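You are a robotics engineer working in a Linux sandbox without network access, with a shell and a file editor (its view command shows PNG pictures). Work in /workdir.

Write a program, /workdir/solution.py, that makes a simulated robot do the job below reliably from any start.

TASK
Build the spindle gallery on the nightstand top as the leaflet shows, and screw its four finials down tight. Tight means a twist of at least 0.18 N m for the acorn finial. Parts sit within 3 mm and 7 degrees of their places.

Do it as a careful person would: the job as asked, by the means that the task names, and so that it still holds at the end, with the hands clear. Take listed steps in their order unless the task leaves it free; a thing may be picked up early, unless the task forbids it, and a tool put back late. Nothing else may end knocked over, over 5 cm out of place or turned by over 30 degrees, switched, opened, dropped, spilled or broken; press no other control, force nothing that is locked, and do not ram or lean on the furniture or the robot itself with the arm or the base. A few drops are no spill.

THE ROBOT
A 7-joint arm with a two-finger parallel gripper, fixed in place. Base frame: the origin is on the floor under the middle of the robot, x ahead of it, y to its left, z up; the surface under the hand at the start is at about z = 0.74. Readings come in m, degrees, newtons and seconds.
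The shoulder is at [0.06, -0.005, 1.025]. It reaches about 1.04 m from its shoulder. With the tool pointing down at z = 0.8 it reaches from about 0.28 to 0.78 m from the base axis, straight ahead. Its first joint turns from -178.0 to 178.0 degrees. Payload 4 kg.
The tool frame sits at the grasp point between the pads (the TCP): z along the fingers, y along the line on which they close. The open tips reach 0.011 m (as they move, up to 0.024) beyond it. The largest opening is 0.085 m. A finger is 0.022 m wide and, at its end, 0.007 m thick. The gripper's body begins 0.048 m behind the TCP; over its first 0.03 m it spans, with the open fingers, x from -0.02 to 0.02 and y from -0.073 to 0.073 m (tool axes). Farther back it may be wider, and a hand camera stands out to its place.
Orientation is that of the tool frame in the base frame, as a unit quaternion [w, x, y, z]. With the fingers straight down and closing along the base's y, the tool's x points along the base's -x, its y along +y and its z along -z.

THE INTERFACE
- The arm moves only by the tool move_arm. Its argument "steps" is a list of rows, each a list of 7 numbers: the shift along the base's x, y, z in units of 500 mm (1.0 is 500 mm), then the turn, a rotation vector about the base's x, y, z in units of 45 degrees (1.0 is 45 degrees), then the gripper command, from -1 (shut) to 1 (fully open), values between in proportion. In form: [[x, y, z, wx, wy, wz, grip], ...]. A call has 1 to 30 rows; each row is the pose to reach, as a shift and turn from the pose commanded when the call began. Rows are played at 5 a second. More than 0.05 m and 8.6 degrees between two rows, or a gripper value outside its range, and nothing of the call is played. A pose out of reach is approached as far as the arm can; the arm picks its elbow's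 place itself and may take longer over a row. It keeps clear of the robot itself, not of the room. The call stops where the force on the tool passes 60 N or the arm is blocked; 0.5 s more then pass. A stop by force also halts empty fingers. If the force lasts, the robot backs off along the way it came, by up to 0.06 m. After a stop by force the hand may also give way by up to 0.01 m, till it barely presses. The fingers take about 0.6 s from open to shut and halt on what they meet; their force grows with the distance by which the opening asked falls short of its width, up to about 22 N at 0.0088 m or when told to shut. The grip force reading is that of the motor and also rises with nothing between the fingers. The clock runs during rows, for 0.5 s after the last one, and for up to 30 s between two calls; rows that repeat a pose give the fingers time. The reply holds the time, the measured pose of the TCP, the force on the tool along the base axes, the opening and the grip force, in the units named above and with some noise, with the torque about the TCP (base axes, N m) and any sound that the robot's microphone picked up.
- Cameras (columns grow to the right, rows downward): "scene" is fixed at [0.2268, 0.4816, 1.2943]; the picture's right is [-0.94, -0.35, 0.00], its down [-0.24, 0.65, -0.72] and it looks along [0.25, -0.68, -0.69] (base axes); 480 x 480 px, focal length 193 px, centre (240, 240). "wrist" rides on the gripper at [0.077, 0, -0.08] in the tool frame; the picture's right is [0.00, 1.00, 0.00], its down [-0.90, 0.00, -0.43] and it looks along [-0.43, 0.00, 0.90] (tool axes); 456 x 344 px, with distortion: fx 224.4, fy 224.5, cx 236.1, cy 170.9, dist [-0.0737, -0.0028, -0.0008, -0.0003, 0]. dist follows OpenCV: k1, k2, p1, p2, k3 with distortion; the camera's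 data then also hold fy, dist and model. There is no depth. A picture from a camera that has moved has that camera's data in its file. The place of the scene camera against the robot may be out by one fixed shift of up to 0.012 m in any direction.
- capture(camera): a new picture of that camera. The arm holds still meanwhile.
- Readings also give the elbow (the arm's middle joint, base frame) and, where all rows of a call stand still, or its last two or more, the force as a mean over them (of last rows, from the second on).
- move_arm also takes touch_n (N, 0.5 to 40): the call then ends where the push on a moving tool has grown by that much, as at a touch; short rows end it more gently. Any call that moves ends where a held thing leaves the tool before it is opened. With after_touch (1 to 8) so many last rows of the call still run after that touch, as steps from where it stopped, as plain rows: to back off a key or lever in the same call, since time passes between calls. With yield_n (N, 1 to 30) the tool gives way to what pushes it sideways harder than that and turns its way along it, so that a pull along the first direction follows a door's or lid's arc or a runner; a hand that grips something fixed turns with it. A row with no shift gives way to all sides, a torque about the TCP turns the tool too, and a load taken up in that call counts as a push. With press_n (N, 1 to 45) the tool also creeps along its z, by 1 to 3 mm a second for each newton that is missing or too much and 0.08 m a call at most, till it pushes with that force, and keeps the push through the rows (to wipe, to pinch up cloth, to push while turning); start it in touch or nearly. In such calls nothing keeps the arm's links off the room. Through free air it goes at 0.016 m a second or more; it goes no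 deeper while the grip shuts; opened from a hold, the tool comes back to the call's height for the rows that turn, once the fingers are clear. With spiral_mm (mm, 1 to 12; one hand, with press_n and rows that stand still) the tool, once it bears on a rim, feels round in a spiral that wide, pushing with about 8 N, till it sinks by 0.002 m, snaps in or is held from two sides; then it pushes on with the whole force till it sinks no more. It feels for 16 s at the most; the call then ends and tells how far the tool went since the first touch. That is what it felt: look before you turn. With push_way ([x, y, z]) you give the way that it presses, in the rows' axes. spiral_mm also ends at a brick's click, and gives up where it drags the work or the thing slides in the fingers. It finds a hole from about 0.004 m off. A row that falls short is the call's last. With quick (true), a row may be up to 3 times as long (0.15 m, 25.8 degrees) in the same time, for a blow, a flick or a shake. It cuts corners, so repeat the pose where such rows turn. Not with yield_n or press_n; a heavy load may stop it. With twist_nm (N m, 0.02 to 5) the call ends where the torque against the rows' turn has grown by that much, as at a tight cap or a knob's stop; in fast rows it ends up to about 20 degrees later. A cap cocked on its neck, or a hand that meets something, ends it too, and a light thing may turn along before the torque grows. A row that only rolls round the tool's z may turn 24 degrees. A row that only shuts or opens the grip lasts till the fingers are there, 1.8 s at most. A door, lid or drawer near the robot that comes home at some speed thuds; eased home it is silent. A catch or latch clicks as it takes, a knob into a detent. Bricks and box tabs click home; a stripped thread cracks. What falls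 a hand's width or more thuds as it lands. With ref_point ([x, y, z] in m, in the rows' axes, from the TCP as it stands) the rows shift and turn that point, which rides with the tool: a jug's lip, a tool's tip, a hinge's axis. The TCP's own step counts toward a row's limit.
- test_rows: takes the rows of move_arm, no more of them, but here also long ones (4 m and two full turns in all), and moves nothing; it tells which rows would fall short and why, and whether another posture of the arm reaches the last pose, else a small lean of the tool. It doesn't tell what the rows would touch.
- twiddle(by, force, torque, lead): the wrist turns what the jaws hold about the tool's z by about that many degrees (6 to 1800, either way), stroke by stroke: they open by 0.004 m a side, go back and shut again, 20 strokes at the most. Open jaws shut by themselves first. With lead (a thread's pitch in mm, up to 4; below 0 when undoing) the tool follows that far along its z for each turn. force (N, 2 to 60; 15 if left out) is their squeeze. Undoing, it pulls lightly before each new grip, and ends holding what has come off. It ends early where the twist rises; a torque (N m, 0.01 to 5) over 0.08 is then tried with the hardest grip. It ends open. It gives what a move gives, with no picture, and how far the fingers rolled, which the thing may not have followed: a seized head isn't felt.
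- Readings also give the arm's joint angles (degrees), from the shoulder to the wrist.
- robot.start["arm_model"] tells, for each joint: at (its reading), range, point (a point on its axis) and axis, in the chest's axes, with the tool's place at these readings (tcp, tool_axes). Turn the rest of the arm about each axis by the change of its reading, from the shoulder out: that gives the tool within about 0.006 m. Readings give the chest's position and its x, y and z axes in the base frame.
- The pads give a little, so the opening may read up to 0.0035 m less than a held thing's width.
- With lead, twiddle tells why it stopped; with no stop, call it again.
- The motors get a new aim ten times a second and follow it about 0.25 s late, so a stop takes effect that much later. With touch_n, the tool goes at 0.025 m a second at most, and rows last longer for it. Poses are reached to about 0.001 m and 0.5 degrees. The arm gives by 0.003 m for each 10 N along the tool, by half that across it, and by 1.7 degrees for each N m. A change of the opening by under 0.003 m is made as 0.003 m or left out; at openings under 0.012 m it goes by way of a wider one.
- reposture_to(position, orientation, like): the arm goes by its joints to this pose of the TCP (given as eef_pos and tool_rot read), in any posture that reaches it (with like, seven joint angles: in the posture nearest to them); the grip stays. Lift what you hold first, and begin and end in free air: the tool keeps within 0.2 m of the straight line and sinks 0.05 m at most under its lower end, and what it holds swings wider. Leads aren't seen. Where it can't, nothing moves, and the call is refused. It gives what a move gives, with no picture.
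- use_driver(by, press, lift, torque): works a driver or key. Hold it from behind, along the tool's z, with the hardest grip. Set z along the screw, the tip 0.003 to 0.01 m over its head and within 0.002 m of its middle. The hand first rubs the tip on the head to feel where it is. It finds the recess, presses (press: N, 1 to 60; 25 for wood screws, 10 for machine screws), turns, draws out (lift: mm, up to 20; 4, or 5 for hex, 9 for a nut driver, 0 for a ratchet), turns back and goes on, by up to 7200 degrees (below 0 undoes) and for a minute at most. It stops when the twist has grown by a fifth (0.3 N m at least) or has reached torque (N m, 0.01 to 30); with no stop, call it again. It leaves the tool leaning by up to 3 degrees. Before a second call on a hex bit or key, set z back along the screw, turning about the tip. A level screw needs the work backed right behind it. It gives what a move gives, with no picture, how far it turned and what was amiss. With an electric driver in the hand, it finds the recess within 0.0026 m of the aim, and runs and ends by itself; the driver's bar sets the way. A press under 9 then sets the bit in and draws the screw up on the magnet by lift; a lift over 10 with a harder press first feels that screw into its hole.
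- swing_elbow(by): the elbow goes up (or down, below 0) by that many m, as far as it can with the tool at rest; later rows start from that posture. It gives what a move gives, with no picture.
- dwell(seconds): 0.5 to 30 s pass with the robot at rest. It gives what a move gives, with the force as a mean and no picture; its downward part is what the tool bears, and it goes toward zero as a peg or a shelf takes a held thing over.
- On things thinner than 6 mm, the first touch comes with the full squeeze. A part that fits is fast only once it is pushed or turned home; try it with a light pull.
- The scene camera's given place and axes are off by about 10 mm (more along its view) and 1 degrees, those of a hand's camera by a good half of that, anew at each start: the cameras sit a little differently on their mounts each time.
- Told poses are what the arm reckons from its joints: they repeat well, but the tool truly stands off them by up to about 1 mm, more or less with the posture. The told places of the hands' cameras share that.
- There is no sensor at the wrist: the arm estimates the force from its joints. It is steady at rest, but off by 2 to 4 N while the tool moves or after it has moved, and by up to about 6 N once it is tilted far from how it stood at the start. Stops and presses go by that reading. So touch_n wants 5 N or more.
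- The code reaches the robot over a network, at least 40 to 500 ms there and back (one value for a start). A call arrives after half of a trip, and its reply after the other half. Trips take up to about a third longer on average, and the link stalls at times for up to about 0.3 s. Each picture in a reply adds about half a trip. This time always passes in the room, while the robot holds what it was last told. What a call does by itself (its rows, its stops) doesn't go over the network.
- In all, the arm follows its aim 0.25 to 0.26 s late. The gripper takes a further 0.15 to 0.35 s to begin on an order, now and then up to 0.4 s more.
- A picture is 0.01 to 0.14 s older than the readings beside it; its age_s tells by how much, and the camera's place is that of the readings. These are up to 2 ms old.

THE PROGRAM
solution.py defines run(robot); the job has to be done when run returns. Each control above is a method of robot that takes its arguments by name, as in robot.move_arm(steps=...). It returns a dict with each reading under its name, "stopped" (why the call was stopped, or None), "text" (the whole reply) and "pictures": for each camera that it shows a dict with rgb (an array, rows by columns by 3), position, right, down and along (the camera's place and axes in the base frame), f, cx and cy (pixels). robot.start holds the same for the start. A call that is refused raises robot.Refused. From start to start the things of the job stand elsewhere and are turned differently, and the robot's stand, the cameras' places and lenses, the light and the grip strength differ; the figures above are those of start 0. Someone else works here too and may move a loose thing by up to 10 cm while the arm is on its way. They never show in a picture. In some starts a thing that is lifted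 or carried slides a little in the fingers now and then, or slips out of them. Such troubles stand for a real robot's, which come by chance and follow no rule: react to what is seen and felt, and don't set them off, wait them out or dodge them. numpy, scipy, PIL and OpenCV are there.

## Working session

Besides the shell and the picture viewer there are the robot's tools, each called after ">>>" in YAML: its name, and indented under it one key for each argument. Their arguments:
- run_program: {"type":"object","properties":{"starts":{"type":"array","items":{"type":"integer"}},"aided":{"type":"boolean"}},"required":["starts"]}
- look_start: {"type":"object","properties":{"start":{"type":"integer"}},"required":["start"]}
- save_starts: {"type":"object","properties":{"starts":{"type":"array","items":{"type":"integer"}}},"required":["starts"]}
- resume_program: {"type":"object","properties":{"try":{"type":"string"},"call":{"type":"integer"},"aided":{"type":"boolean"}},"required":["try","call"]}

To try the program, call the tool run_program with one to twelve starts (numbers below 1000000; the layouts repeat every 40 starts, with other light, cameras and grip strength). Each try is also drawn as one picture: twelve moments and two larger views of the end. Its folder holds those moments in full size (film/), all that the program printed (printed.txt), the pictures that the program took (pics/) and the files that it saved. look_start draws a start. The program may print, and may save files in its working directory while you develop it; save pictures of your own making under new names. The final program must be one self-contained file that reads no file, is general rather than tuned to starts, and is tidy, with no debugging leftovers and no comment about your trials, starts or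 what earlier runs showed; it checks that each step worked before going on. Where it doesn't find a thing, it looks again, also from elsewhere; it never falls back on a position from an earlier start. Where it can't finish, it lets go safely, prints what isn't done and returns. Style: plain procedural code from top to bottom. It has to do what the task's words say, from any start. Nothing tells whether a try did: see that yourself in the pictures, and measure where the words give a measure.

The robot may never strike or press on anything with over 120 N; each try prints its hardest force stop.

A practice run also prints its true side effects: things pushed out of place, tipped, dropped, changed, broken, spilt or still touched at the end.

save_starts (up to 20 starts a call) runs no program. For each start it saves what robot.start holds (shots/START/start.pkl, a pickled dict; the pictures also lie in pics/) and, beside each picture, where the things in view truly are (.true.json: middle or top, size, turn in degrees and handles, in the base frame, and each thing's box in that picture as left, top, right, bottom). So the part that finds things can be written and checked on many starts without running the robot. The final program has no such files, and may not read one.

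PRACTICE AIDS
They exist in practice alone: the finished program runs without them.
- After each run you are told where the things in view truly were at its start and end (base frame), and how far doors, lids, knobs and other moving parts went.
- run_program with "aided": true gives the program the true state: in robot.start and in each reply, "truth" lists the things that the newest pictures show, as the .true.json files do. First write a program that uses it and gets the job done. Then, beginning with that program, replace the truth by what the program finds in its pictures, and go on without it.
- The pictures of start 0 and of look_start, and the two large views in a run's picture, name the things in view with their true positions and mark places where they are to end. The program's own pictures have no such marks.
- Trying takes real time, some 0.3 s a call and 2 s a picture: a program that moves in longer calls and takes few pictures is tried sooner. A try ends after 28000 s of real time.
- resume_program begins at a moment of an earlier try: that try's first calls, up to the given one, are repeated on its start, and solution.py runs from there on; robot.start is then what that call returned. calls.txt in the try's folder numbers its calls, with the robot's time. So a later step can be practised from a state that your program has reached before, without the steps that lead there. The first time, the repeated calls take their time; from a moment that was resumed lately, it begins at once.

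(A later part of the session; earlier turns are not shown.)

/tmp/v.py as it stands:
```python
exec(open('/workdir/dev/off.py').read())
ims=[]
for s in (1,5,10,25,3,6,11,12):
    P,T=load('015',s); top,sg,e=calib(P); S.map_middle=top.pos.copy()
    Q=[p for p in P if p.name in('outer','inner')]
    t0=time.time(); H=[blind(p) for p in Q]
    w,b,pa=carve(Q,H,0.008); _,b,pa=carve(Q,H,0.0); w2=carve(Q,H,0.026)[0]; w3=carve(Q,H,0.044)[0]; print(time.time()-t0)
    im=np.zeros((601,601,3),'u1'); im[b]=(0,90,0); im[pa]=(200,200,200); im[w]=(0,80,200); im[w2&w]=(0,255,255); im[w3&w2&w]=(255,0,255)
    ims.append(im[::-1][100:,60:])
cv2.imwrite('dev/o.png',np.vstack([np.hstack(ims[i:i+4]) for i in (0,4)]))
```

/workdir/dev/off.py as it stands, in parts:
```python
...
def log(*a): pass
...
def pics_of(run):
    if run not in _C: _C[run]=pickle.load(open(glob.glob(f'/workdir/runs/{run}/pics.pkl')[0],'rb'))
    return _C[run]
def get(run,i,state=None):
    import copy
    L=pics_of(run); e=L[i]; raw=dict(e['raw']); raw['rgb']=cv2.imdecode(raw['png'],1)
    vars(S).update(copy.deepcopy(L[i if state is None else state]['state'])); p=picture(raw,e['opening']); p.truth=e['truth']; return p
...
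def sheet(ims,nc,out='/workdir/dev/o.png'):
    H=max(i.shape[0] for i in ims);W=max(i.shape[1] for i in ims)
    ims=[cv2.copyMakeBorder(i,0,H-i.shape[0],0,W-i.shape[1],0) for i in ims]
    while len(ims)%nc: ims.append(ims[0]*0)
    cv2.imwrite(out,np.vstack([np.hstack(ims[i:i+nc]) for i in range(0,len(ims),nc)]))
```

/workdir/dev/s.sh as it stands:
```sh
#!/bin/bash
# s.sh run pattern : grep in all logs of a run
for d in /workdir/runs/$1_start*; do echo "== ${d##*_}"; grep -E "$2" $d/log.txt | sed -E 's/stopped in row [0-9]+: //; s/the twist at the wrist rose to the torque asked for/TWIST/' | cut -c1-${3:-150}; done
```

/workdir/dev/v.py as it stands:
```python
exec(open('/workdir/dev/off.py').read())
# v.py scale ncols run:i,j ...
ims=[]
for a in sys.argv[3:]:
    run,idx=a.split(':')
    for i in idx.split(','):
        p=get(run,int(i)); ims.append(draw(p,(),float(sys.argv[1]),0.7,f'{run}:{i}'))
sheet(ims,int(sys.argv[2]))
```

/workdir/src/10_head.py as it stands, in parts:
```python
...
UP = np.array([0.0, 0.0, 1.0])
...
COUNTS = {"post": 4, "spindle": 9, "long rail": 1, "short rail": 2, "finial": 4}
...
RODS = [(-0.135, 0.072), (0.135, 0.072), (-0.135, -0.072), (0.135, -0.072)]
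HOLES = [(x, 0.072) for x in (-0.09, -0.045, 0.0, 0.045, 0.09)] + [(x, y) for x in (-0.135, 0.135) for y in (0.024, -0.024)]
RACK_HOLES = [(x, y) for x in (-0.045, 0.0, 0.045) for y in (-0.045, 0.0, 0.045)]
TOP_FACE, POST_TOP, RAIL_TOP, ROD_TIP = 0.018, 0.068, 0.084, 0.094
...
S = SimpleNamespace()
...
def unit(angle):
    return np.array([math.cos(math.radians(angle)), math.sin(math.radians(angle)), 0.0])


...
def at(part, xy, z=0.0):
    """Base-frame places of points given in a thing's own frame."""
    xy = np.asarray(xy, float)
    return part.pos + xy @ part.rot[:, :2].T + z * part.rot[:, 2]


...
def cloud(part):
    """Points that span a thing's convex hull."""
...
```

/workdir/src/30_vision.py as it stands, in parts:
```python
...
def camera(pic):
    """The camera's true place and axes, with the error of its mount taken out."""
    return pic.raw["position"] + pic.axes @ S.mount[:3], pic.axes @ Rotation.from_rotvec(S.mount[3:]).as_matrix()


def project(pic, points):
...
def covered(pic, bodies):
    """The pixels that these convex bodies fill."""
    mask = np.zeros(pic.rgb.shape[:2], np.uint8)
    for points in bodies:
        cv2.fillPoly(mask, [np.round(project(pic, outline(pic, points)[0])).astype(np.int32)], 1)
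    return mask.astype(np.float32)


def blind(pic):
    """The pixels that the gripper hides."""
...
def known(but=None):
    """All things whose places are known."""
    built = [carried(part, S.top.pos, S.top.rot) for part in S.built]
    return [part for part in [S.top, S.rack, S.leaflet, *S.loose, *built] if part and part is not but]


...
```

View /workdir/dev/o.png

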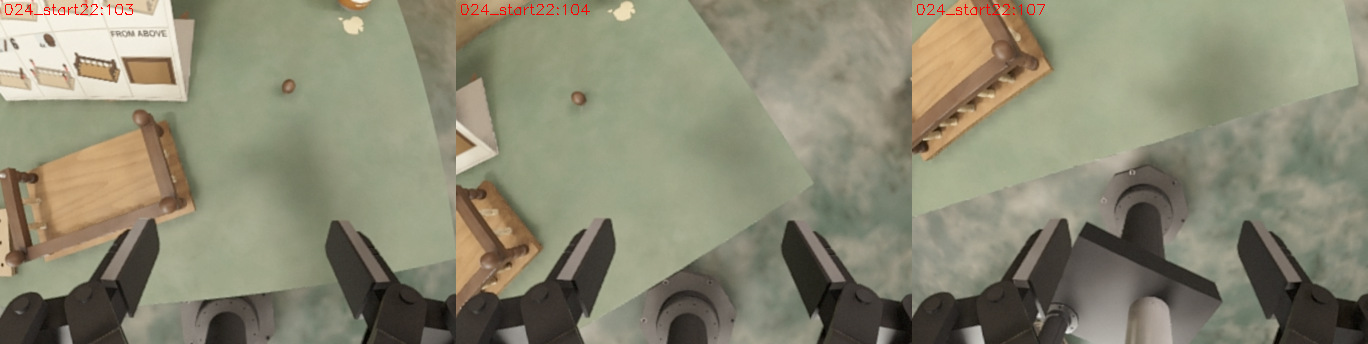

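```bash
cd /workdir && dev/s.sh 021 "DROP|SURVEY|CLOSE|fail" 110 2>/dev/null; python3 - <<'E'
exec(open('/workdir/dev/off.py').read())
for s in (15,16,17):
    L=pics_of(f'021_start{s}'); print(s,len(L)); T={}
    for e in L[-19:]:
        for t in e['truth'] or []:
            if t.get('tilt') or ('spindle' not in t['name'] and 'leaf' not in t['name']): T[(t['name'],tuple(round(c,2) for c in t['centre']))]=t
    for t in T.values(): print('  ',t['name'],t['centre'],t.get('yaw'),t.get('tilt'),t.get('foot_top_z'))
E
```

```text
== start13
== start14
== start15
[c155 p31] DROP post 7 11 [539.67  -1.33 926.3 ] [546.21  90.14 926.11]
[c168 p33] DROP spindle 6 10 [518.14 424.67 926.3 ] [577.22 349.2  926.51]
[c178 p35] DROP spindle 5 8 [529.59 413.92 898.4 ] [529.82 414.4  842.93]
[c191 p37] DROP spindle 0 4 [440.74 526.07 903.92] [477.67 469.3  925.13]
[c207 p39] DROP long rail 11 14 [577.35 316.51 926.3 ] [597.42 342.94 891.67]
[c220 p41] DROP finial 12 16 [538.79  13.48 926.3 ] [571.63  87.78 926.81]
[c234 p43] DROP finial 3 7 [ 411.33 -215.52  926.3 ] [ 460.83 -142.26  926.44]
[c234 p43] SURVEY
[c255 p53] CLOSE
== start16
[c153 p31] DROP post 17 20 [403.33 337.95 925.2 ] [385.69 367.18 908.66]
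[c163 p33] DROP spindle 9 13 [500.51 317.65 925.2 ] [529.36 230.09 925.66]
[c173 p35] DROP spindle 4 8 [472.9 394.5 925.2] [481.16 365.54 869.18]
[c187 p37] DROP spindle 16 20 [441.48 117.54 925.2 ] [432.44  95.31 868.94]
[c187 p37] fail TypeError('Value after * must be an iterable, not NoneType')
[c197 p39] DROP finial 26 29 [542.63 333.36 925.2 ] [529.84 365.41 891.32]
[c209 p41] DROP finial 15 16 [384.42  95.82 891.44] [383.79  95.89 891.12]
[c209 p41] SURVEY
[c229 p51] CLOSE
== start17
[c161 p32] DROP post 10 14 [514.36 429.92 925.59] [452.4  504.67 924.71]
[c173 p34] DROP spindle 7 11 [191.37 527.46 925.59] [258.99 465.8  925.72]
[c185 p36] DROP spindle 18 19 [396.89 427.16 842.13] [396.8  427.38 841.93]
[c198 p38] DROP spindle 2 6 [142.   640.2  925.59] [206.32 624.08 898.03]
[c210 p40] DROP short rail 26 30 [238.66 575.91 925.59] [191.02 603.37 925.23]
[c221 p42] DROP finial 6 10 [413.39 243.28 925.59] [393.63 330.14 924.62]
[c236 p44] DROP finial 10 14 [437.97 371.07 925.59] [408.93 449.87 925.28]
[c236 p44] SURVEY
[c256 p54] CLOSE
== start9
15 63
   nightstand top [0.54, 0.276, 0.787] -75.0 0 [0.74, 0.834]
   corner post [0.618, -0.014, 0.75] 172.0 90 [0.737, 0.764]
   corner post [0.574, 0.425, 0.783] -53.0 0 [0.758, 0.808]
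   corner post [0.645, 0.164, 0.783] -82.0 0 [0.758, 0.808]
   corner post [0.722, -0.004, 0.765] -79.0 0 [0.74, 0.79]
   turned spindle [0.56, -0.054, 0.007] 60.0 90 [-0.003, 0.016]
   turned spindle [0.403, 0.543, 0.765] 85.0 90 [0.757, 0.772]
   turned spindle [0.555, 0.466, 0.747] 132.0 90 [0.739, 0.754]
   long rail [0.574, 0.274, 0.766] 108.0 0 [0.758, 0.774]
   short rail [0.584, 0.034, 0.748] 0.0 0 [0.74, 0.756]
16 61
   nightstand top [0.457, 0.23, 0.787] -90.0 0 [0.74, 0.834]
   corner post [0.53, 0.365, 0.783] 28.0 0 [0.758, 0.808]
   corner post [0.529, 0.094, 0.783] -90.0 0 [0.758, 0.808]
   corner post [0.391, 0.352, 0.783] 94.0 0 [0.758, 0.808]
   corner post [0.46, -0.08, 0.765] 141.0 0 [0.74, 0.79]
   turned spindle [0.508, 0.254, 0.765] -10.0 90 [0.756, 0.774]
   turned spindle [0.512, 0.357, 0.765] -131.0 90 [0.756, 0.773]
   long rail [0.306, 0.276, 0.748] -89.0 0 [0.74, 0.756]
   short rail [0.473, 0.031, 0.748] -4.0 0 [0.74, 0.756]
   short rail [0.478, -0.025, 0.748] -1.0 0 [0.74, 0.756]
   turned spindle [0.434, 0.052, 0.747] 86.0 90 [0.739, 0.755]
   acorn finial [0.593, 0.138, 0.755] 145.0 0 [0.74, 0.771]
   acorn finial [0.53, 0.365, 0.845] -14.0 0 [0.83, 0.861]
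   acorn finial [0.385, 0.095, 0.845] -127.0 0 [0.83, 0.861]
17 64
   nightstand top [0.302, 0.527, 0.787] 144.0 0 [0.74, 0.834]
   corner post [0.15, 0.548, 0.783] 65.0 0 [0.758, 0.808]
   corner post [0.369, 0.389, 0.783] -161.0 0 [0.758, 0.808]
   corner post [0.563, 0.418, 0.765] -121.0 0 [0.74, 0.79]
   corner post [0.506, 0.446, 0.765] 21.0 0 [0.74, 0.79]
   turned spindle [0.234, 0.491, 0.765] 43.0 90 [0.757, 0.772]
   turned spindle [0.162, 0.702, 0.747] -124.0 90 [0.738, 0.756]
   long rail [0.252, 0.329, 0.748] -47.0 0 [0.74, 0.756]
   short rail [0.417, 0.34, 0.748] 36.0 0 [0.74, 0.756]
```

```bash
cd /workdir && python3 dev/v.py 1 3 021_start15:55,58,61,46 021_start16:53,56,45 021_start17:56,59,62,47,48
```

```text
(no output)
```

View /workdir/dev/o.png

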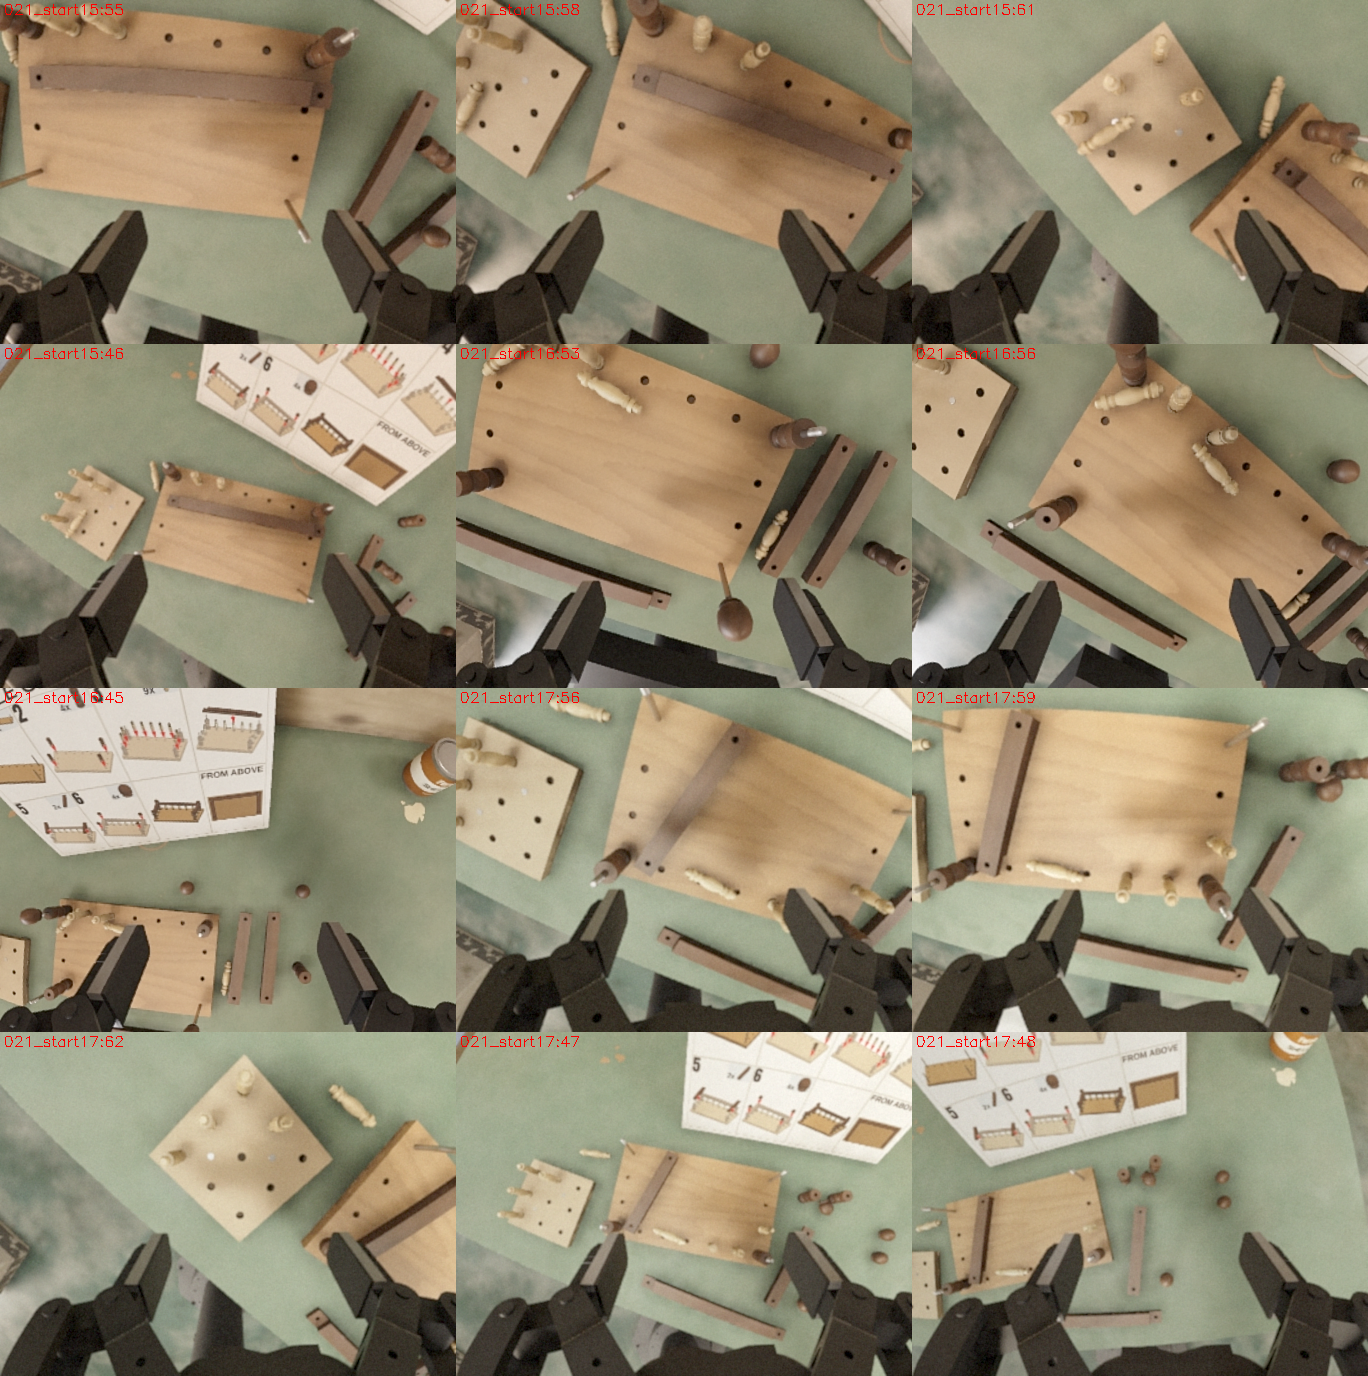

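```bash
cd /workdir && cat > dev/t17.py <<'E'
exec(open('/workdir/dev/off.py').read())
ims=[]
for run,c,yaw in (('021_start16',(0.508,0.254,0.765),-10),('021_start17',(0.234,0.491,0.765),43),('021_start17',(0.162,0.702,0.747),-124),('021_start15',(0.403,0.543,0.765),85),('021_start15',(0.618,-0.014,0.75),172)):
    n=len(pics_of(run)); best=[]
    for i in range(n-19,n):
        p=get(run,i); u=project(p,np.array(c)); d=np.linalg.norm(camera(p)[0]-c)
        if 25<u[0]<430 and 25<u[1]<250: best.append((d,i))
    row=[]
    for d,i in sorted(best)[:3]:
        p=get(run,i); x,y=np.meshgrid(np.arange(-150,150)*0.0003,np.arange(-150,150)*0.0003)
        P=np.array(c)+x[...,None]*unit(yaw)+y[...,None]*unit(yaw+90)
        row.append(cv2.remap(p.rgb,*[project(p,P)[...,k].astype('f4') for k in (0,1)],cv2.INTER_CUBIC)[...,::-1].clip(0,255).astype('u1'))
    ims+=row+[row[0]*0]*(3-len(row))
sheet([ims[3*j+i] for i in range(3) for j in range(5)],5)
E
python3 dev/t17.py
```

```text
(no output)
```

View /workdir/dev/o.png

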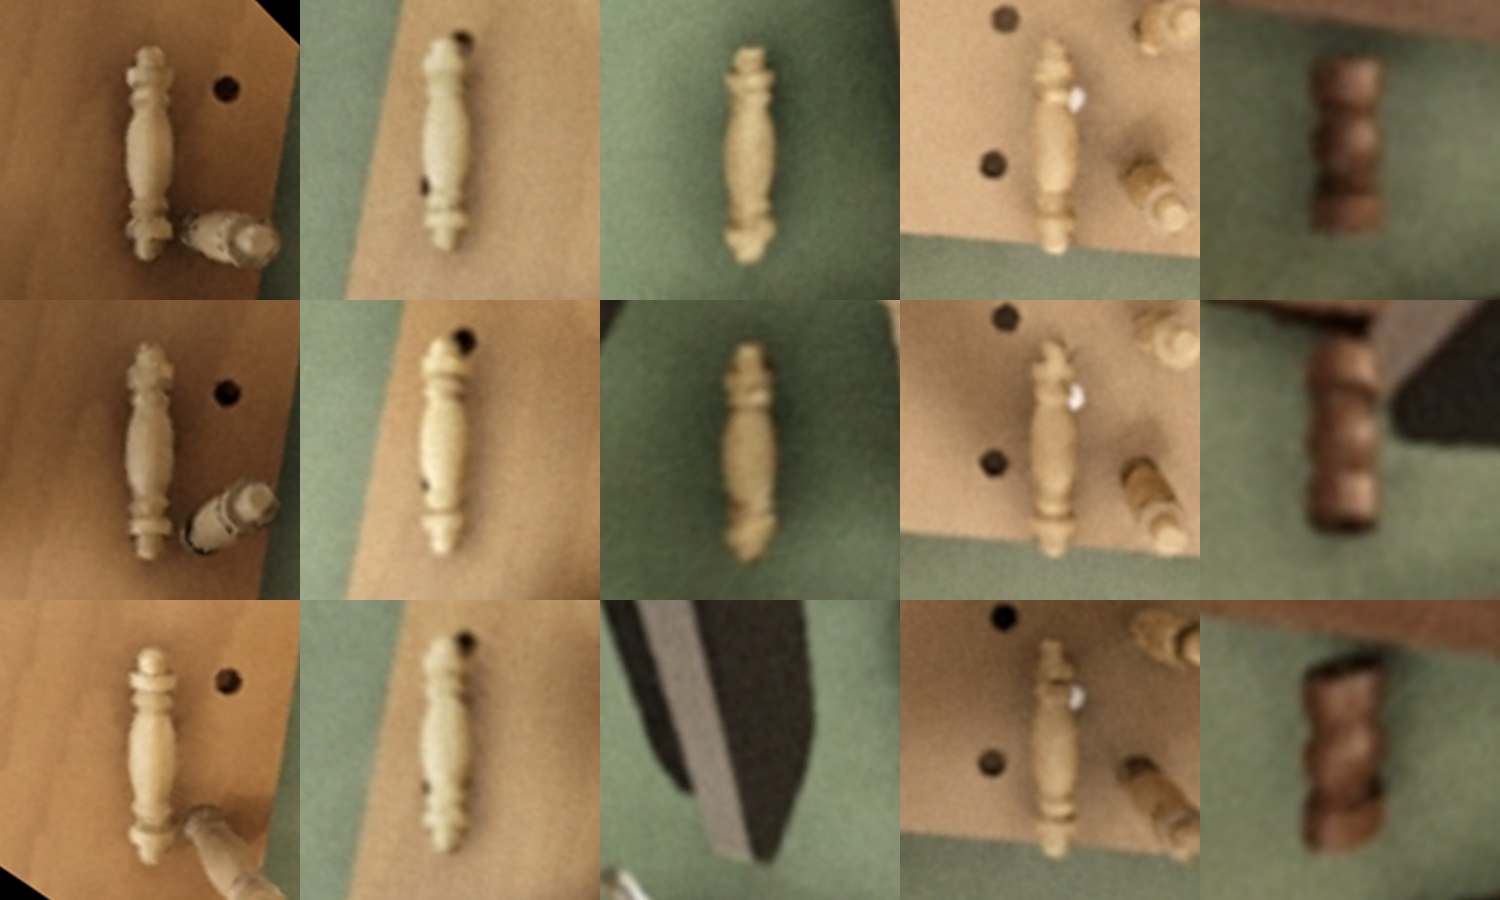

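```bash
cd /workdir && cp -r src dev/src_v2 && cat > dev/t18.py <<'E'
exec(open('/workdir/dev/off.py').read())
def pin(point,radius,height):
    return point+np.array([radius*unit(a)+z*UP for z in (0,height) for a in range(0,360,30)])
def strange(pic):
    red, blue = np.moveaxis(pic.tint - S.bench_tint, 2, 0)
    found = np.clip((red - 0.7 * np.maximum(blue, 0) - 0.08) / 0.1, 0, 1)
    colour = np.dstack([0.3 * np.log(cv2.GaussianBlur(pic.rgb[..., 1], (0, 0), 0.8) + 6.0), pic.tint])
    fixed = [pin(hole, 0.0045, 0.0) for hole in [*at(S.top, HOLES, TOP_FACE), *at(S.rack, RACK_HOLES, TOP_FACE)]]
    fixed += [pin(foot, 0.004, ROD_TIP - TOP_FACE) for foot in at(S.top, RODS, TOP_FACE)]
    fixed += [cloud(part) for part in known() if part.kind in COUNTS]
    unsure = np.maximum(blind(pic), cv2.dilate(covered(pic, fixed), np.ones((3, 3)))) > 0
    for board in (S.top, S.rack):
        face = cv2.erode(covered(pic, [cloud(board)[1::2]]), np.ones((5, 5))) > 0
        unsure |= ~face & (cv2.dilate(covered(pic, [cloud(board)]), np.ones((5, 5))) > 0)
        bare = face & ~unsure
        if bare.any():
            ground = np.median(colour[bare], axis=0)
            blur = 0.012 * pic.raw["f"] / np.linalg.norm(camera(pic)[0] - board.pos)
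            for limit in LIM:
                weight = (bare * (0.002 + np.exp(-(np.linalg.norm(colour - ground, axis=2) / limit) ** 4))).astype(np.float32)
                ground = cv2.GaussianBlur(colour * weight[..., None], (0, 0), blur) / (cv2.GaussianBlur(weight, (0, 0), blur)[..., None] + 1e-9)
            found[face] = np.clip((np.linalg.norm(colour - ground, axis=2)[face] - 0.025) / 0.05, 0, 1)
    return np.where(unsure, np.float32(np.nan), found)
LIM=(0.12,0.07,0.05)
if __name__=='__main__':
    ims=[]
    for a in sys.argv[1:]:
        run,idx=a.split(':')
        for i in idx.split(','):
            p=get(run,int(i)); S.loose=[q for q in S.loose if q.hole]; t=time.time(); f=strange(p); print(time.time()-t)
            im=cv2.applyColorMap((np.nan_to_num(f)*255).astype('u1'),cv2.COLORMAP_JET); im[np.isnan(f)]=90; ims.append(im)
    sheet(ims,3)
E
python3 dev/t18.py 021_start15:55,58,61,46 021_start16:53,56,45 021_start17:56,59,62,47,48
```

```text
0.07239985466003418
0.11424779891967773
0.10742592811584473
0.08168458938598633
0.06615829467773438
0.10374689102172852
0.07250523567199707
0.10570287704467773
0.09615588188171387
0.10243844985961914
0.08488631248474121
0.08008050918579102
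```

View /workdir/dev/o.png

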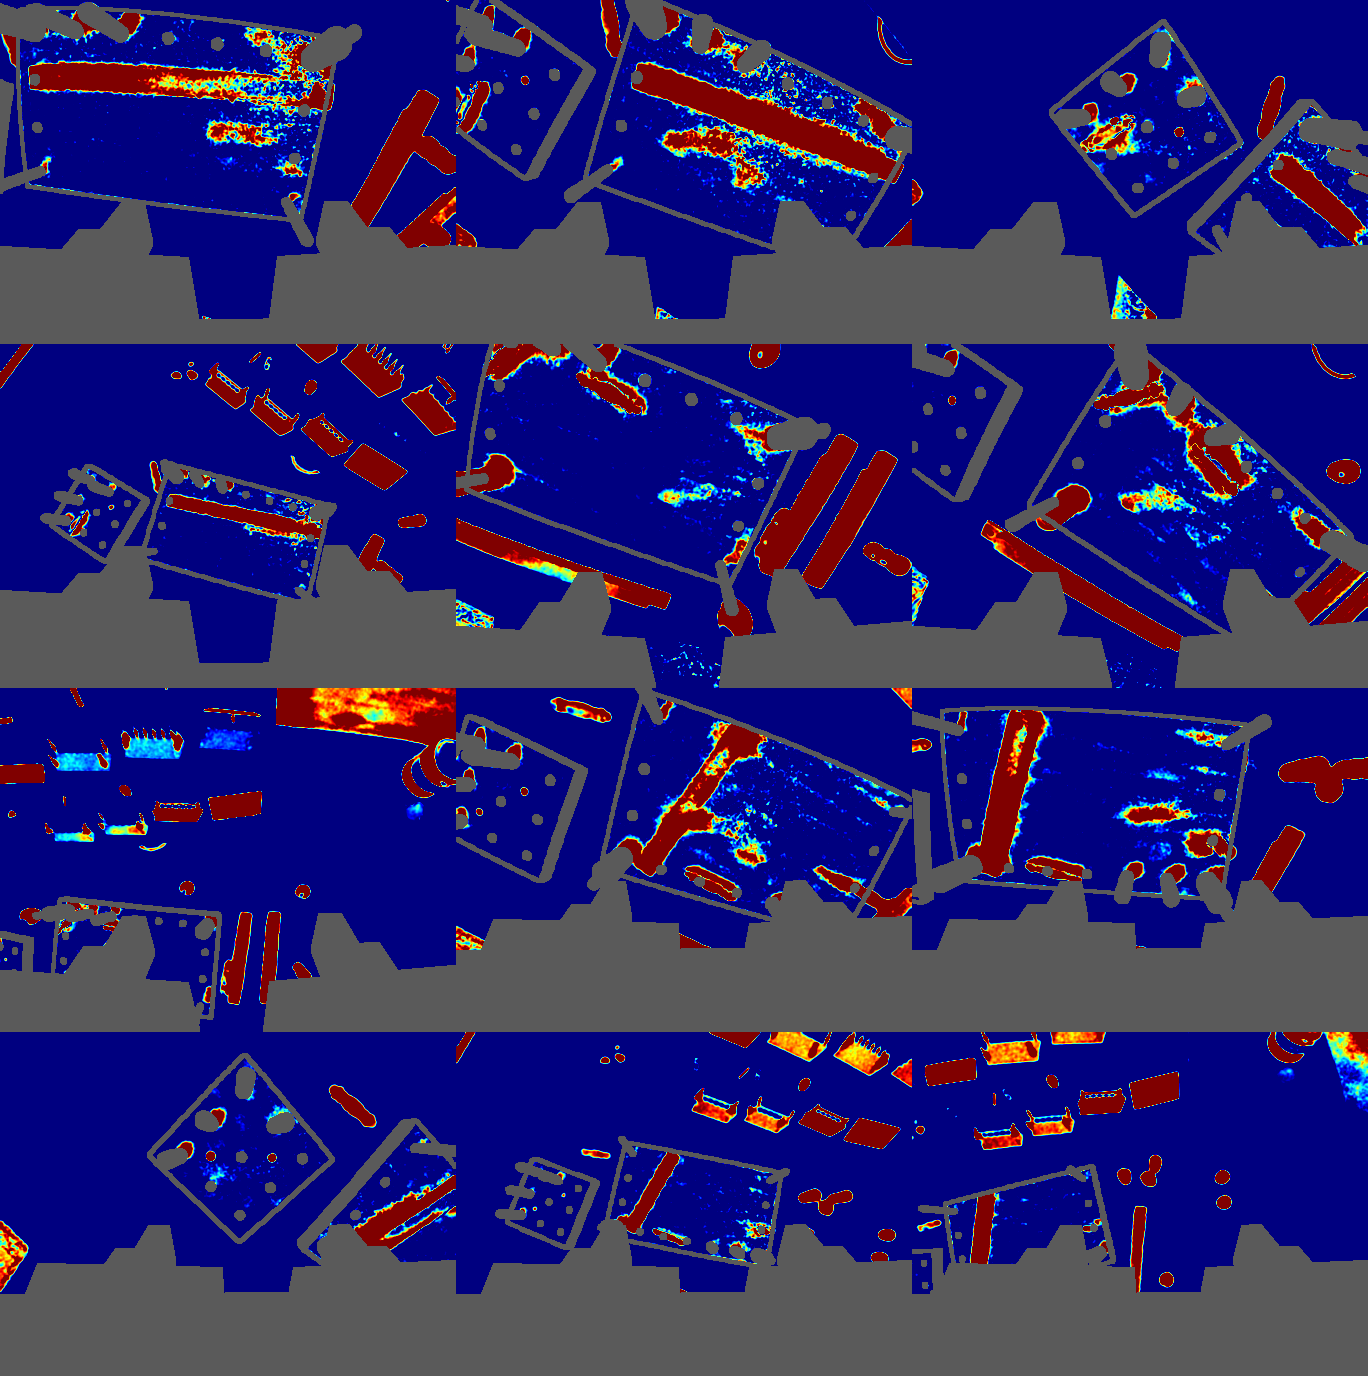

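```bash
cd /workdir; wc -l src/*; cat src/10_head.py src/20_motion.py
```

```text
  156 src/10_head.py
  170 src/20_motion.py
  291 src/30_vision.py
  142 src/35_map.py
   85 src/38_plan.py
  363 src/40_steps.py
 1207 total
"""Builds the spindle gallery on the nightstand top and screws its four finials tight.

Lengths are in metres and angles in degrees, in the robot's base frame.
"""
import math
from types import SimpleNamespace

import cv2
import numpy as np
from scipy.optimize import least_squares
from scipy.spatial.transform import Rotation

FULL_OPEN = 0.085
CAMERA_PLACE = np.array([0.077, 0.0, -0.08])
CAMERA_TILT = 25.5
CAMERA_AXES = Rotation.from_euler("ZX", [90.0, -CAMERA_TILT], degrees=True).as_matrix()
WRIST_BOXES = [((0.035, -0.018, -0.125), (0.1, 0.018, -0.072)), ((0.035, -0.05, -0.18), (0.088, 0.05, -0.13)),
               ((-0.06, -0.02, -0.125), (-0.035, 0.02, -0.07)), ((-0.048, -0.048, -0.36), (0.048, 0.048, -0.12))]
UP = np.array([0.0, 0.0, 1.0])

# Boxes as length, width and height; turned parts as (height, radius) along their outline.
BOXES = {"top": (0.310, 0.184, 0.018), "rack": (0.136, 0.136, 0.018), "leaflet": (0.42, 0.193, 0.265),
         "long rail": (0.292, 0.022, 0.016), "short rail": (0.166, 0.022, 0.016)}
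PROFILES = {"post": [(0.0, 0.0108), (0.050, 0.0108)],
            "spindle": [(0.0, 0.003), (0.0065, 0.0065), (0.0565, 0.0065), (0.063, 0.003)],
            "finial": [(0.0, 0.0102), (0.008, 0.0122), (0.012, 0.013), (0.016, 0.0128), (0.020, 0.0117),
                       (0.024, 0.0095), (0.027, 0.007), (0.0295, 0.0038), (0.031, 0.0005)]}
COUNTS = {"post": 4, "spindle": 9, "long rail": 1, "short rail": 2, "finial": 4}

# Places on the nightstand top, in its own frame, and heights over the bench.
RODS = [(-0.135, 0.072), (0.135, 0.072), (-0.135, -0.072), (0.135, -0.072)]
HOLES = [(x, 0.072) for x in (-0.09, -0.045, 0.0, 0.045, 0.09)] + [(x, y) for x in (-0.135, 0.135) for y in (0.024, -0.024)]
RACK_HOLES = [(x, y) for x in (-0.045, 0.0, 0.045) for y in (-0.045, 0.0, 0.045)]
TOP_FACE, POST_TOP, RAIL_TOP, ROD_TIP = 0.018, 0.068, 0.084, 0.094
TENON = 0.0065

# The leaflet's steps in their order: part, place, yaw and height. A short rail's x points to its notched end.
STEPS = ([("post", rod, 0.0, TOP_FACE) for rod in RODS] + [("spindle", hole, 0.0, TOP_FACE - TENON) for hole in HOLES]
         + [("long rail", (0.0, 0.072), 0.0, POST_TOP)] + [("short rail", (x, 0.0), 90.0, POST_TOP) for x in (-0.135, 0.135)]
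         + [("finial", rod, 0.0, RAIL_TOP) for rod in RODS])

# For each part: its width, how high it is gripped, and how far above its seat it meets the rod's tip or the hole's rim.
WIDTHS = {"post": 0.0216, "spindle": 0.013, "long rail": 0.022, "short rail": 0.022, "finial": 0.026}
GRIP_HEIGHTS = {"post": 0.035, "spindle": 0.0435, "long rail": 0.0165, "short rail": 0.0165, "finial": 0.017}
ENTRIES = {"post": ROD_TIP - TOP_FACE, "spindle": TENON, "long rail": ROD_TIP - POST_TOP, "short rail": ROD_TIP - POST_TOP,
           "finial": ROD_TIP - RAIL_TOP}

STEEPEST = {"post": 45, "spindle": 45, "long rail": 15, "short rail": 15, "finial": 0}

S = SimpleNamespace()


class Trouble(Exception):
    """A step did not work out."""


# ---------------------------------------------------------------- geometry

def wrap(angle):
    return (angle + 180.0) % 360.0 - 180.0


def heading(v):
    return math.degrees(math.atan2(v[1], v[0]))


def unit(angle):
    return np.array([math.cos(math.radians(angle)), math.sin(math.radians(angle)), 0.0])


def spun(angle):
    return np.c_[unit(angle), unit(angle + 90.0), UP]


def flat(v):
    return np.linalg.norm(np.asarray(v)[..., :2], axis=-1)


def thing(kind, xy, yaw=0.0, height=0.0):
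    """A thing whose underside's middle stands at xy, so high over the bench."""
    return SimpleNamespace(kind=kind, pos=np.array([xy[0], xy[1], S.bench + height]), rot=spun(yaw), hole=None)


def yaw_of(part):
    return heading(part.rot[:, 0])


def at(part, xy, z=0.0):
    """Base-frame places of points given in a thing's own frame."""
    xy = np.asarray(xy, float)
    return part.pos + xy @ part.rot[:, :2].T + z * part.rot[:, 2]


def carried(part, pos, rot):
    """A thing given in a frame, as it stands when that frame has this place and these axes."""
    return SimpleNamespace(kind=part.kind, pos=pos + rot @ part.pos, rot=rot @ part.rot)


def relative(part, pos, rot):
    """The inverse of carried."""
    return carried(part, -rot.T @ pos, rot.T)


def cloud(part):
    """Points that span a thing's convex hull."""
    if part.kind in BOXES:
        length, width, height = BOXES[part.kind]
        local = np.array([(x * length, y * width, z) for x in (-0.5, 0.5) for y in (-0.5, 0.5) for z in (0, height)])
    else:
        local = np.array([r * unit(a) + z * UP for z, r in PROFILES[part.kind] for a in range(0, 360, 10)])
    return part.pos + local @ part.rot.T


def skin(part):
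    """Points all over what a hand from above can meet of a thing. The leaflet stands like a roof."""
    if part.kind not in BOXES:
        return cloud(part)
    length, width, height = BOXES[part.kind]
    x, y = np.meshgrid(*[np.linspace(-size / 2, size / 2, int(size / 0.005) + 2) for size in (length, width)])
    z = height * (1 - 2 * np.abs(y) / width) if part.kind == "leaflet" else np.full_like(x, height)
    local = np.c_[x.ravel(), y.ravel(), z.ravel()]
    if part.kind == "top":
        local = np.vstack([local, [(*rod, z) for rod in RODS for z in np.linspace(TOP_FACE, ROD_TIP, 12)]])
    return part.pos + local @ part.rot.T


def gap(points, boxes):
    """The least distance from the points to any of the boxes; below zero inside one."""
    beyond = np.maximum(boxes[:, None, 0] - points, points - boxes[:, None, 1])
    return (np.linalg.norm(np.maximum(beyond, 0), axis=2) + np.minimum(beyond.max(axis=2), 0)).min(initial=1.0)


def room(p, rot, width, points, held=None):
    """How far the hand at a pose, with what it holds, stays from these points."""
    boxes = [*hand_boxes(width), *WRIST_BOXES] + ([(cloud(held).min(axis=0), cloud(held).max(axis=0))] if held else [])
    return gap((points[flat(points - p) < 0.24] - p) @ rot, np.array(boxes))


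def lowest(p, rot):
    """How low the wrist and its camera hang at a pose."""
    return p[2] + (np.array(WRIST_BOXES) * rot[2]).min(axis=1).sum(axis=1).min()


def hand_boxes(width):
    """The gripper at an opening, as (lower corner, upper corner) boxes in the tool frame."""
    tip, half = finger_reach(width), width / 2
    finger = [((-0.011, half, tip - 0.02), (0.011, half + 0.008, tip)),
              ((-0.012, half, tip - 0.04), (0.012, half + 0.016, tip - 0.02)),
              ((-0.02, min(half, 0.013), -0.075), (0.02, half + 0.034, tip - 0.04))]
    mirrored = [((a[0], -b[1], a[2]), (b[0], -a[1], b[2])) for a, b in finger]
    return np.array(finger + mirrored + [((-0.038, -0.07, -0.14), (0.038, 0.07, -0.06))])


def finger_reach(width):
    """How far the fingertips stand out beyond the grasp point."""
    return math.sqrt(0.0572 ** 2 - (width / 2 - 0.0015) ** 2) - 0.0322 + 0.0035 * width / FULL_OPEN


# ---------------------------------------------------------------- the arm

def orientation(yaw, pitch=0.0, roll=0.0):
    """Fingers down with the camera on the side of yaw; pitch swings the fingertips to that side."""
    return Rotation.from_euler("ZYX", [yaw, -pitch, 180.0 + roll], degrees=True).as_matrix()


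def note(reply):
    w, x, y, z = reply["tool_rot"]
    S.reply, S.rot, S.pos = reply, Rotation.from_quat([x, y, z, w]).as_matrix(), np.array(reply["eef_pos"]) + S.bias


def wake(robot):
    S.robot, S.bias, S.mount, S.bench = robot, np.zeros(3), np.zeros(6), 0.74
    S.top = S.rack = S.leaflet = S.held = None
    S.loose, S.built, S.offsets = [], [], []
    note(robot.start)
    S.aim, S.aim_rot, S.width = S.pos, S.rot, FULL_OPEN
    model = robot.start["arm_model"]
    joints = np.array(model["point"])
    S.shoulder = np.array(robot.start["chest position"]) + [joints[0, 0], joints[0, 1], joints[1, 2]]
    S.upper, S.fore = np.linalg.norm(joints[3] - joints[1]), np.linalg.norm(joints[5] - joints[3])
    S.hand = np.linalg.norm(np.array(model["tcp"]) - joints[5])
    S.reach = S.upper + S.fore - 0.008


def azimuth(p):
    return heading(np.asarray(p)[:2] - S.shoulder[:2])


def radius(p):
    return flat(np.asarray(p)[..., :2] - S.shoulder[:2])


def reachable(p, rot):
    wrist = p - S.hand * rot[:, 2] - S.shoulder
    span = np.linalg.norm(wrist)
    if not 0.262 < span < S.reach or rot[2, 2] > -0.3 or abs(polar(p, rot)[3]) > 160:
        return False
    out = unit(heading(wrist))
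    rise = math.asin(wrist[2] / span) + math.acos((S.upper ** 2 + span ** 2 - S.fore ** 2) / (2 * S.upper * span))
    forearm = (wrist - S.upper * (out * math.cos(rise) + UP * math.sin(rise))) / S.fore
    return np.cross(forearm, rot[:, 2]) @ np.cross(UP, out) > 0.17 and forearm @ rot[:, 2] > -0.28


def play(poses, **options):
    """Runs through the poses. Returns whether the last one was reached."""
    grip = float(np.clip(2 * S.width / FULL_OPEN - 1, -1, 1))
    while poses:
        count = 1
        while count < min(30, len(poses)) and np.trace(poses[count][1] @ S.aim_rot.T) > -0.3:
            count += 1
        batch, poses = poses[:count], poses[count:]
        rows = [[*((p - S.aim) / 0.5), *(Rotation.from_matrix(rot @ S.aim_rot.T).as_rotvec(degrees=True) / 45), grip]
                for p, rot in batch]
        note(S.robot.move_arm(steps=np.array(rows).tolist(), **options))
        S.aim, S.aim_rot = batch[-1]
        lost = S.held and ("left the tool" in (S.reply["stopped"] or "") or S.reply["opening"] < WIDTHS[S.held.kind] / 2)
        if lost or S.reply["stopped"] or np.linalg.norm(S.pos - S.aim) > 0.004:
            S.aim, S.aim_rot = S.pos, S.rot
            if lost:
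                log("LOST", S.held.kind, S.pos * 1000, S.reply["opening"], S.reply["clock"])
                kind, S.held = S.held.kind, None
                raise Trouble(f"a {kind} slipped out of the fingers")
            return False
        S.aim = S.aim + 0.3 * (S.pos - S.aim)
        S.aim_rot = between(S.aim_rot, S.rot, 0.3)
    return True


def between(first, last, share):
    return Rotation.from_rotvec(share * Rotation.from_matrix(last @ first.T).as_rotvec()).as_matrix() @ first


def glide(p, rot=None, step=0.015, **options):
    """Moves in a straight line. Returns whether it got there."""
    rot = S.aim_rot if rot is None else rot
    turn = math.degrees(Rotation.from_matrix(rot @ S.aim_rot.T).magnitude())
    count = max(math.ceil(np.linalg.norm(p - S.aim) / step), math.ceil(turn / 5), 1)
    return play([(S.aim + (p - S.aim) * (i + 1) / count, between(S.aim_rot, rot, (i + 1) / count)) for i in range(count)], **options)


def settle(p, rot):
    """Goes to a pose close by as exactly as the arm can."""
    glide(p, rot)
    for _ in range(3):
        if flat(S.pos - p) < 0.00045:
            break
        glide(S.aim + (p - S.pos) * [1, 1, 0], rot)


def set_opening(width):
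    S.width = width
    play([(S.aim, S.aim_rot)] * 2)


def polar(p, rot, spin=0.0):
    """A pose as radius, azimuth and height, with yaw from the radial line, pitch and roll."""
    yaw, pitch, roll = Rotation.from_matrix(rot).as_euler("ZYX", degrees=True)
    return np.array([radius(p), azimuth(p), p[2], spin + wrap(yaw - azimuth(p) - spin), -pitch, wrap(roll - 180.0)])


def pose_of(key):
    """The inverse of polar; a pose beyond the arm's reach is drawn in."""
    p, rot = S.shoulder * [1, 1, 0] + key[0] * unit(key[1]) + key[2] * UP, orientation(key[1] + key[3], key[4], key[5])
    wrist = p - S.hand * rot[:, 2] - S.shoulder
    excess = flat(wrist) - math.sqrt((S.reach - 0.0002) ** 2 - wrist[2] ** 2)
    return p - max(excess, 0.0) * unit(heading(wrist)), rot


def route(p, rot, height, limit):
    """Poses up to a height, round the shoulder within a radius, and down to the goal."""
    first, last = polar(S.aim, S.aim_rot, np.clip(S.reply["joint angles"][6], -90, 90)), polar(p, rot)
    keys = np.array([first, first, first, last, last, last])
    keys[1:5, 2] = np.maximum(keys[1:5, 2], height)
    keys[2:4, 0] = np.minimum(keys[2:4, 0], limit)
    for key in keys[1:5]:
        while np.abs(key[4:]).max() > 3 and not reachable(*pose_of(key)):
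            key[4:] *= 0.9
    poses = []
    for a, b in zip(keys, keys[1:]):
        d = b - a
        shift = math.hypot(d[0], d[2], max(a[0], b[0]) * math.radians(d[1]))
        count = math.ceil(max(shift / 0.035, math.hypot(d[1] + d[3], d[4], d[5]) / 7.0))
        poses += [pose_of(a + d * (i + 1) / count) for i in range(count)]
    return poses or [(p, rot)]


def unwind():
    """Rises high over the bench, and there sets the arm's joints straight."""
    log("unwind", S.reply["joint angles"], polar(S.pos, S.rot))
    side, level = azimuth(S.pos), S.bench + 0.38
    play(route(*pose_of([0.48, side, level, np.clip(S.reply["joint angles"][6], -120, 120), 0, 0]), level, 0.48))
    if S.pos[2] > level - 0.05:
        p, rot = pose_of([0.5, side, level, 0, 0, 0])
        x, y, z, w = Rotation.from_matrix(rot).as_quat()
        try:
            note(S.robot.reposture_to(position=p.tolist(), orientation=[w, x, y, z], like=[side, 25, 0, 55, 0, 100, 0]))
        except S.robot.Refused as refusal:
            print("The arm stays as it is:", refusal)
        S.aim, S.aim_rot = S.pos, S.rot
        log("unwound", S.reply["joint angles"], polar(S.pos, S.rot))


def travel(p, rot, height=None):
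    """Goes to a pose by a route that clears the work and the leaflet."""
    points = skin(S.leaflet)[::3] if S.leaflet else np.zeros((0, 3))
    height = height or S.bench + 0.185
    for attempt in range(3):
        if attempt or abs(S.reply["joint angles"][0] - azimuth(S.pos)) > 95:
            unwind()
        ends = min(room(*pose, S.reply["opening"], points, S.held) for pose in ((p, rot), (S.aim, S.aim_rot)))
        for level, limit in [(height, limit) for limit in (1.0, 0.6, 0.52, 0.44, 0.36)] + [(S.bench + 0.36, 0.5)]:
            poses = route(p, rot, level, limit)
            if all(room(*pose, S.reply["opening"], points, S.held) > min(ends - 0.002, 0.02) for pose in poses):
                break
        if play(poses + poses[-1:] * 2) or not S.reply["stopped"] and np.linalg.norm(S.pos - p) < 0.012 and glide(p, rot):
            return
        log("travel stopped", S.reply["stopped"], (S.pos - p) * 1000, S.reply["joint angles"], [l for l in S.reply["text"].split("\n") if "reach" in l])
        if S.reply["stopped"]:
            break
    raise Trouble("the arm was stopped on its way")


def view_pose(target, distance, yaw, pitch, above=0.0):
    """The pose from which a target shows so many degrees above the middle of the picture."""
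    rot, sight = orientation(yaw, pitch), math.radians(CAMERA_TILT - above)
    return target - rot @ (distance * np.array([-math.sin(sight), 0.0, math.cos(sight)]) + CAMERA_PLACE), rot
```

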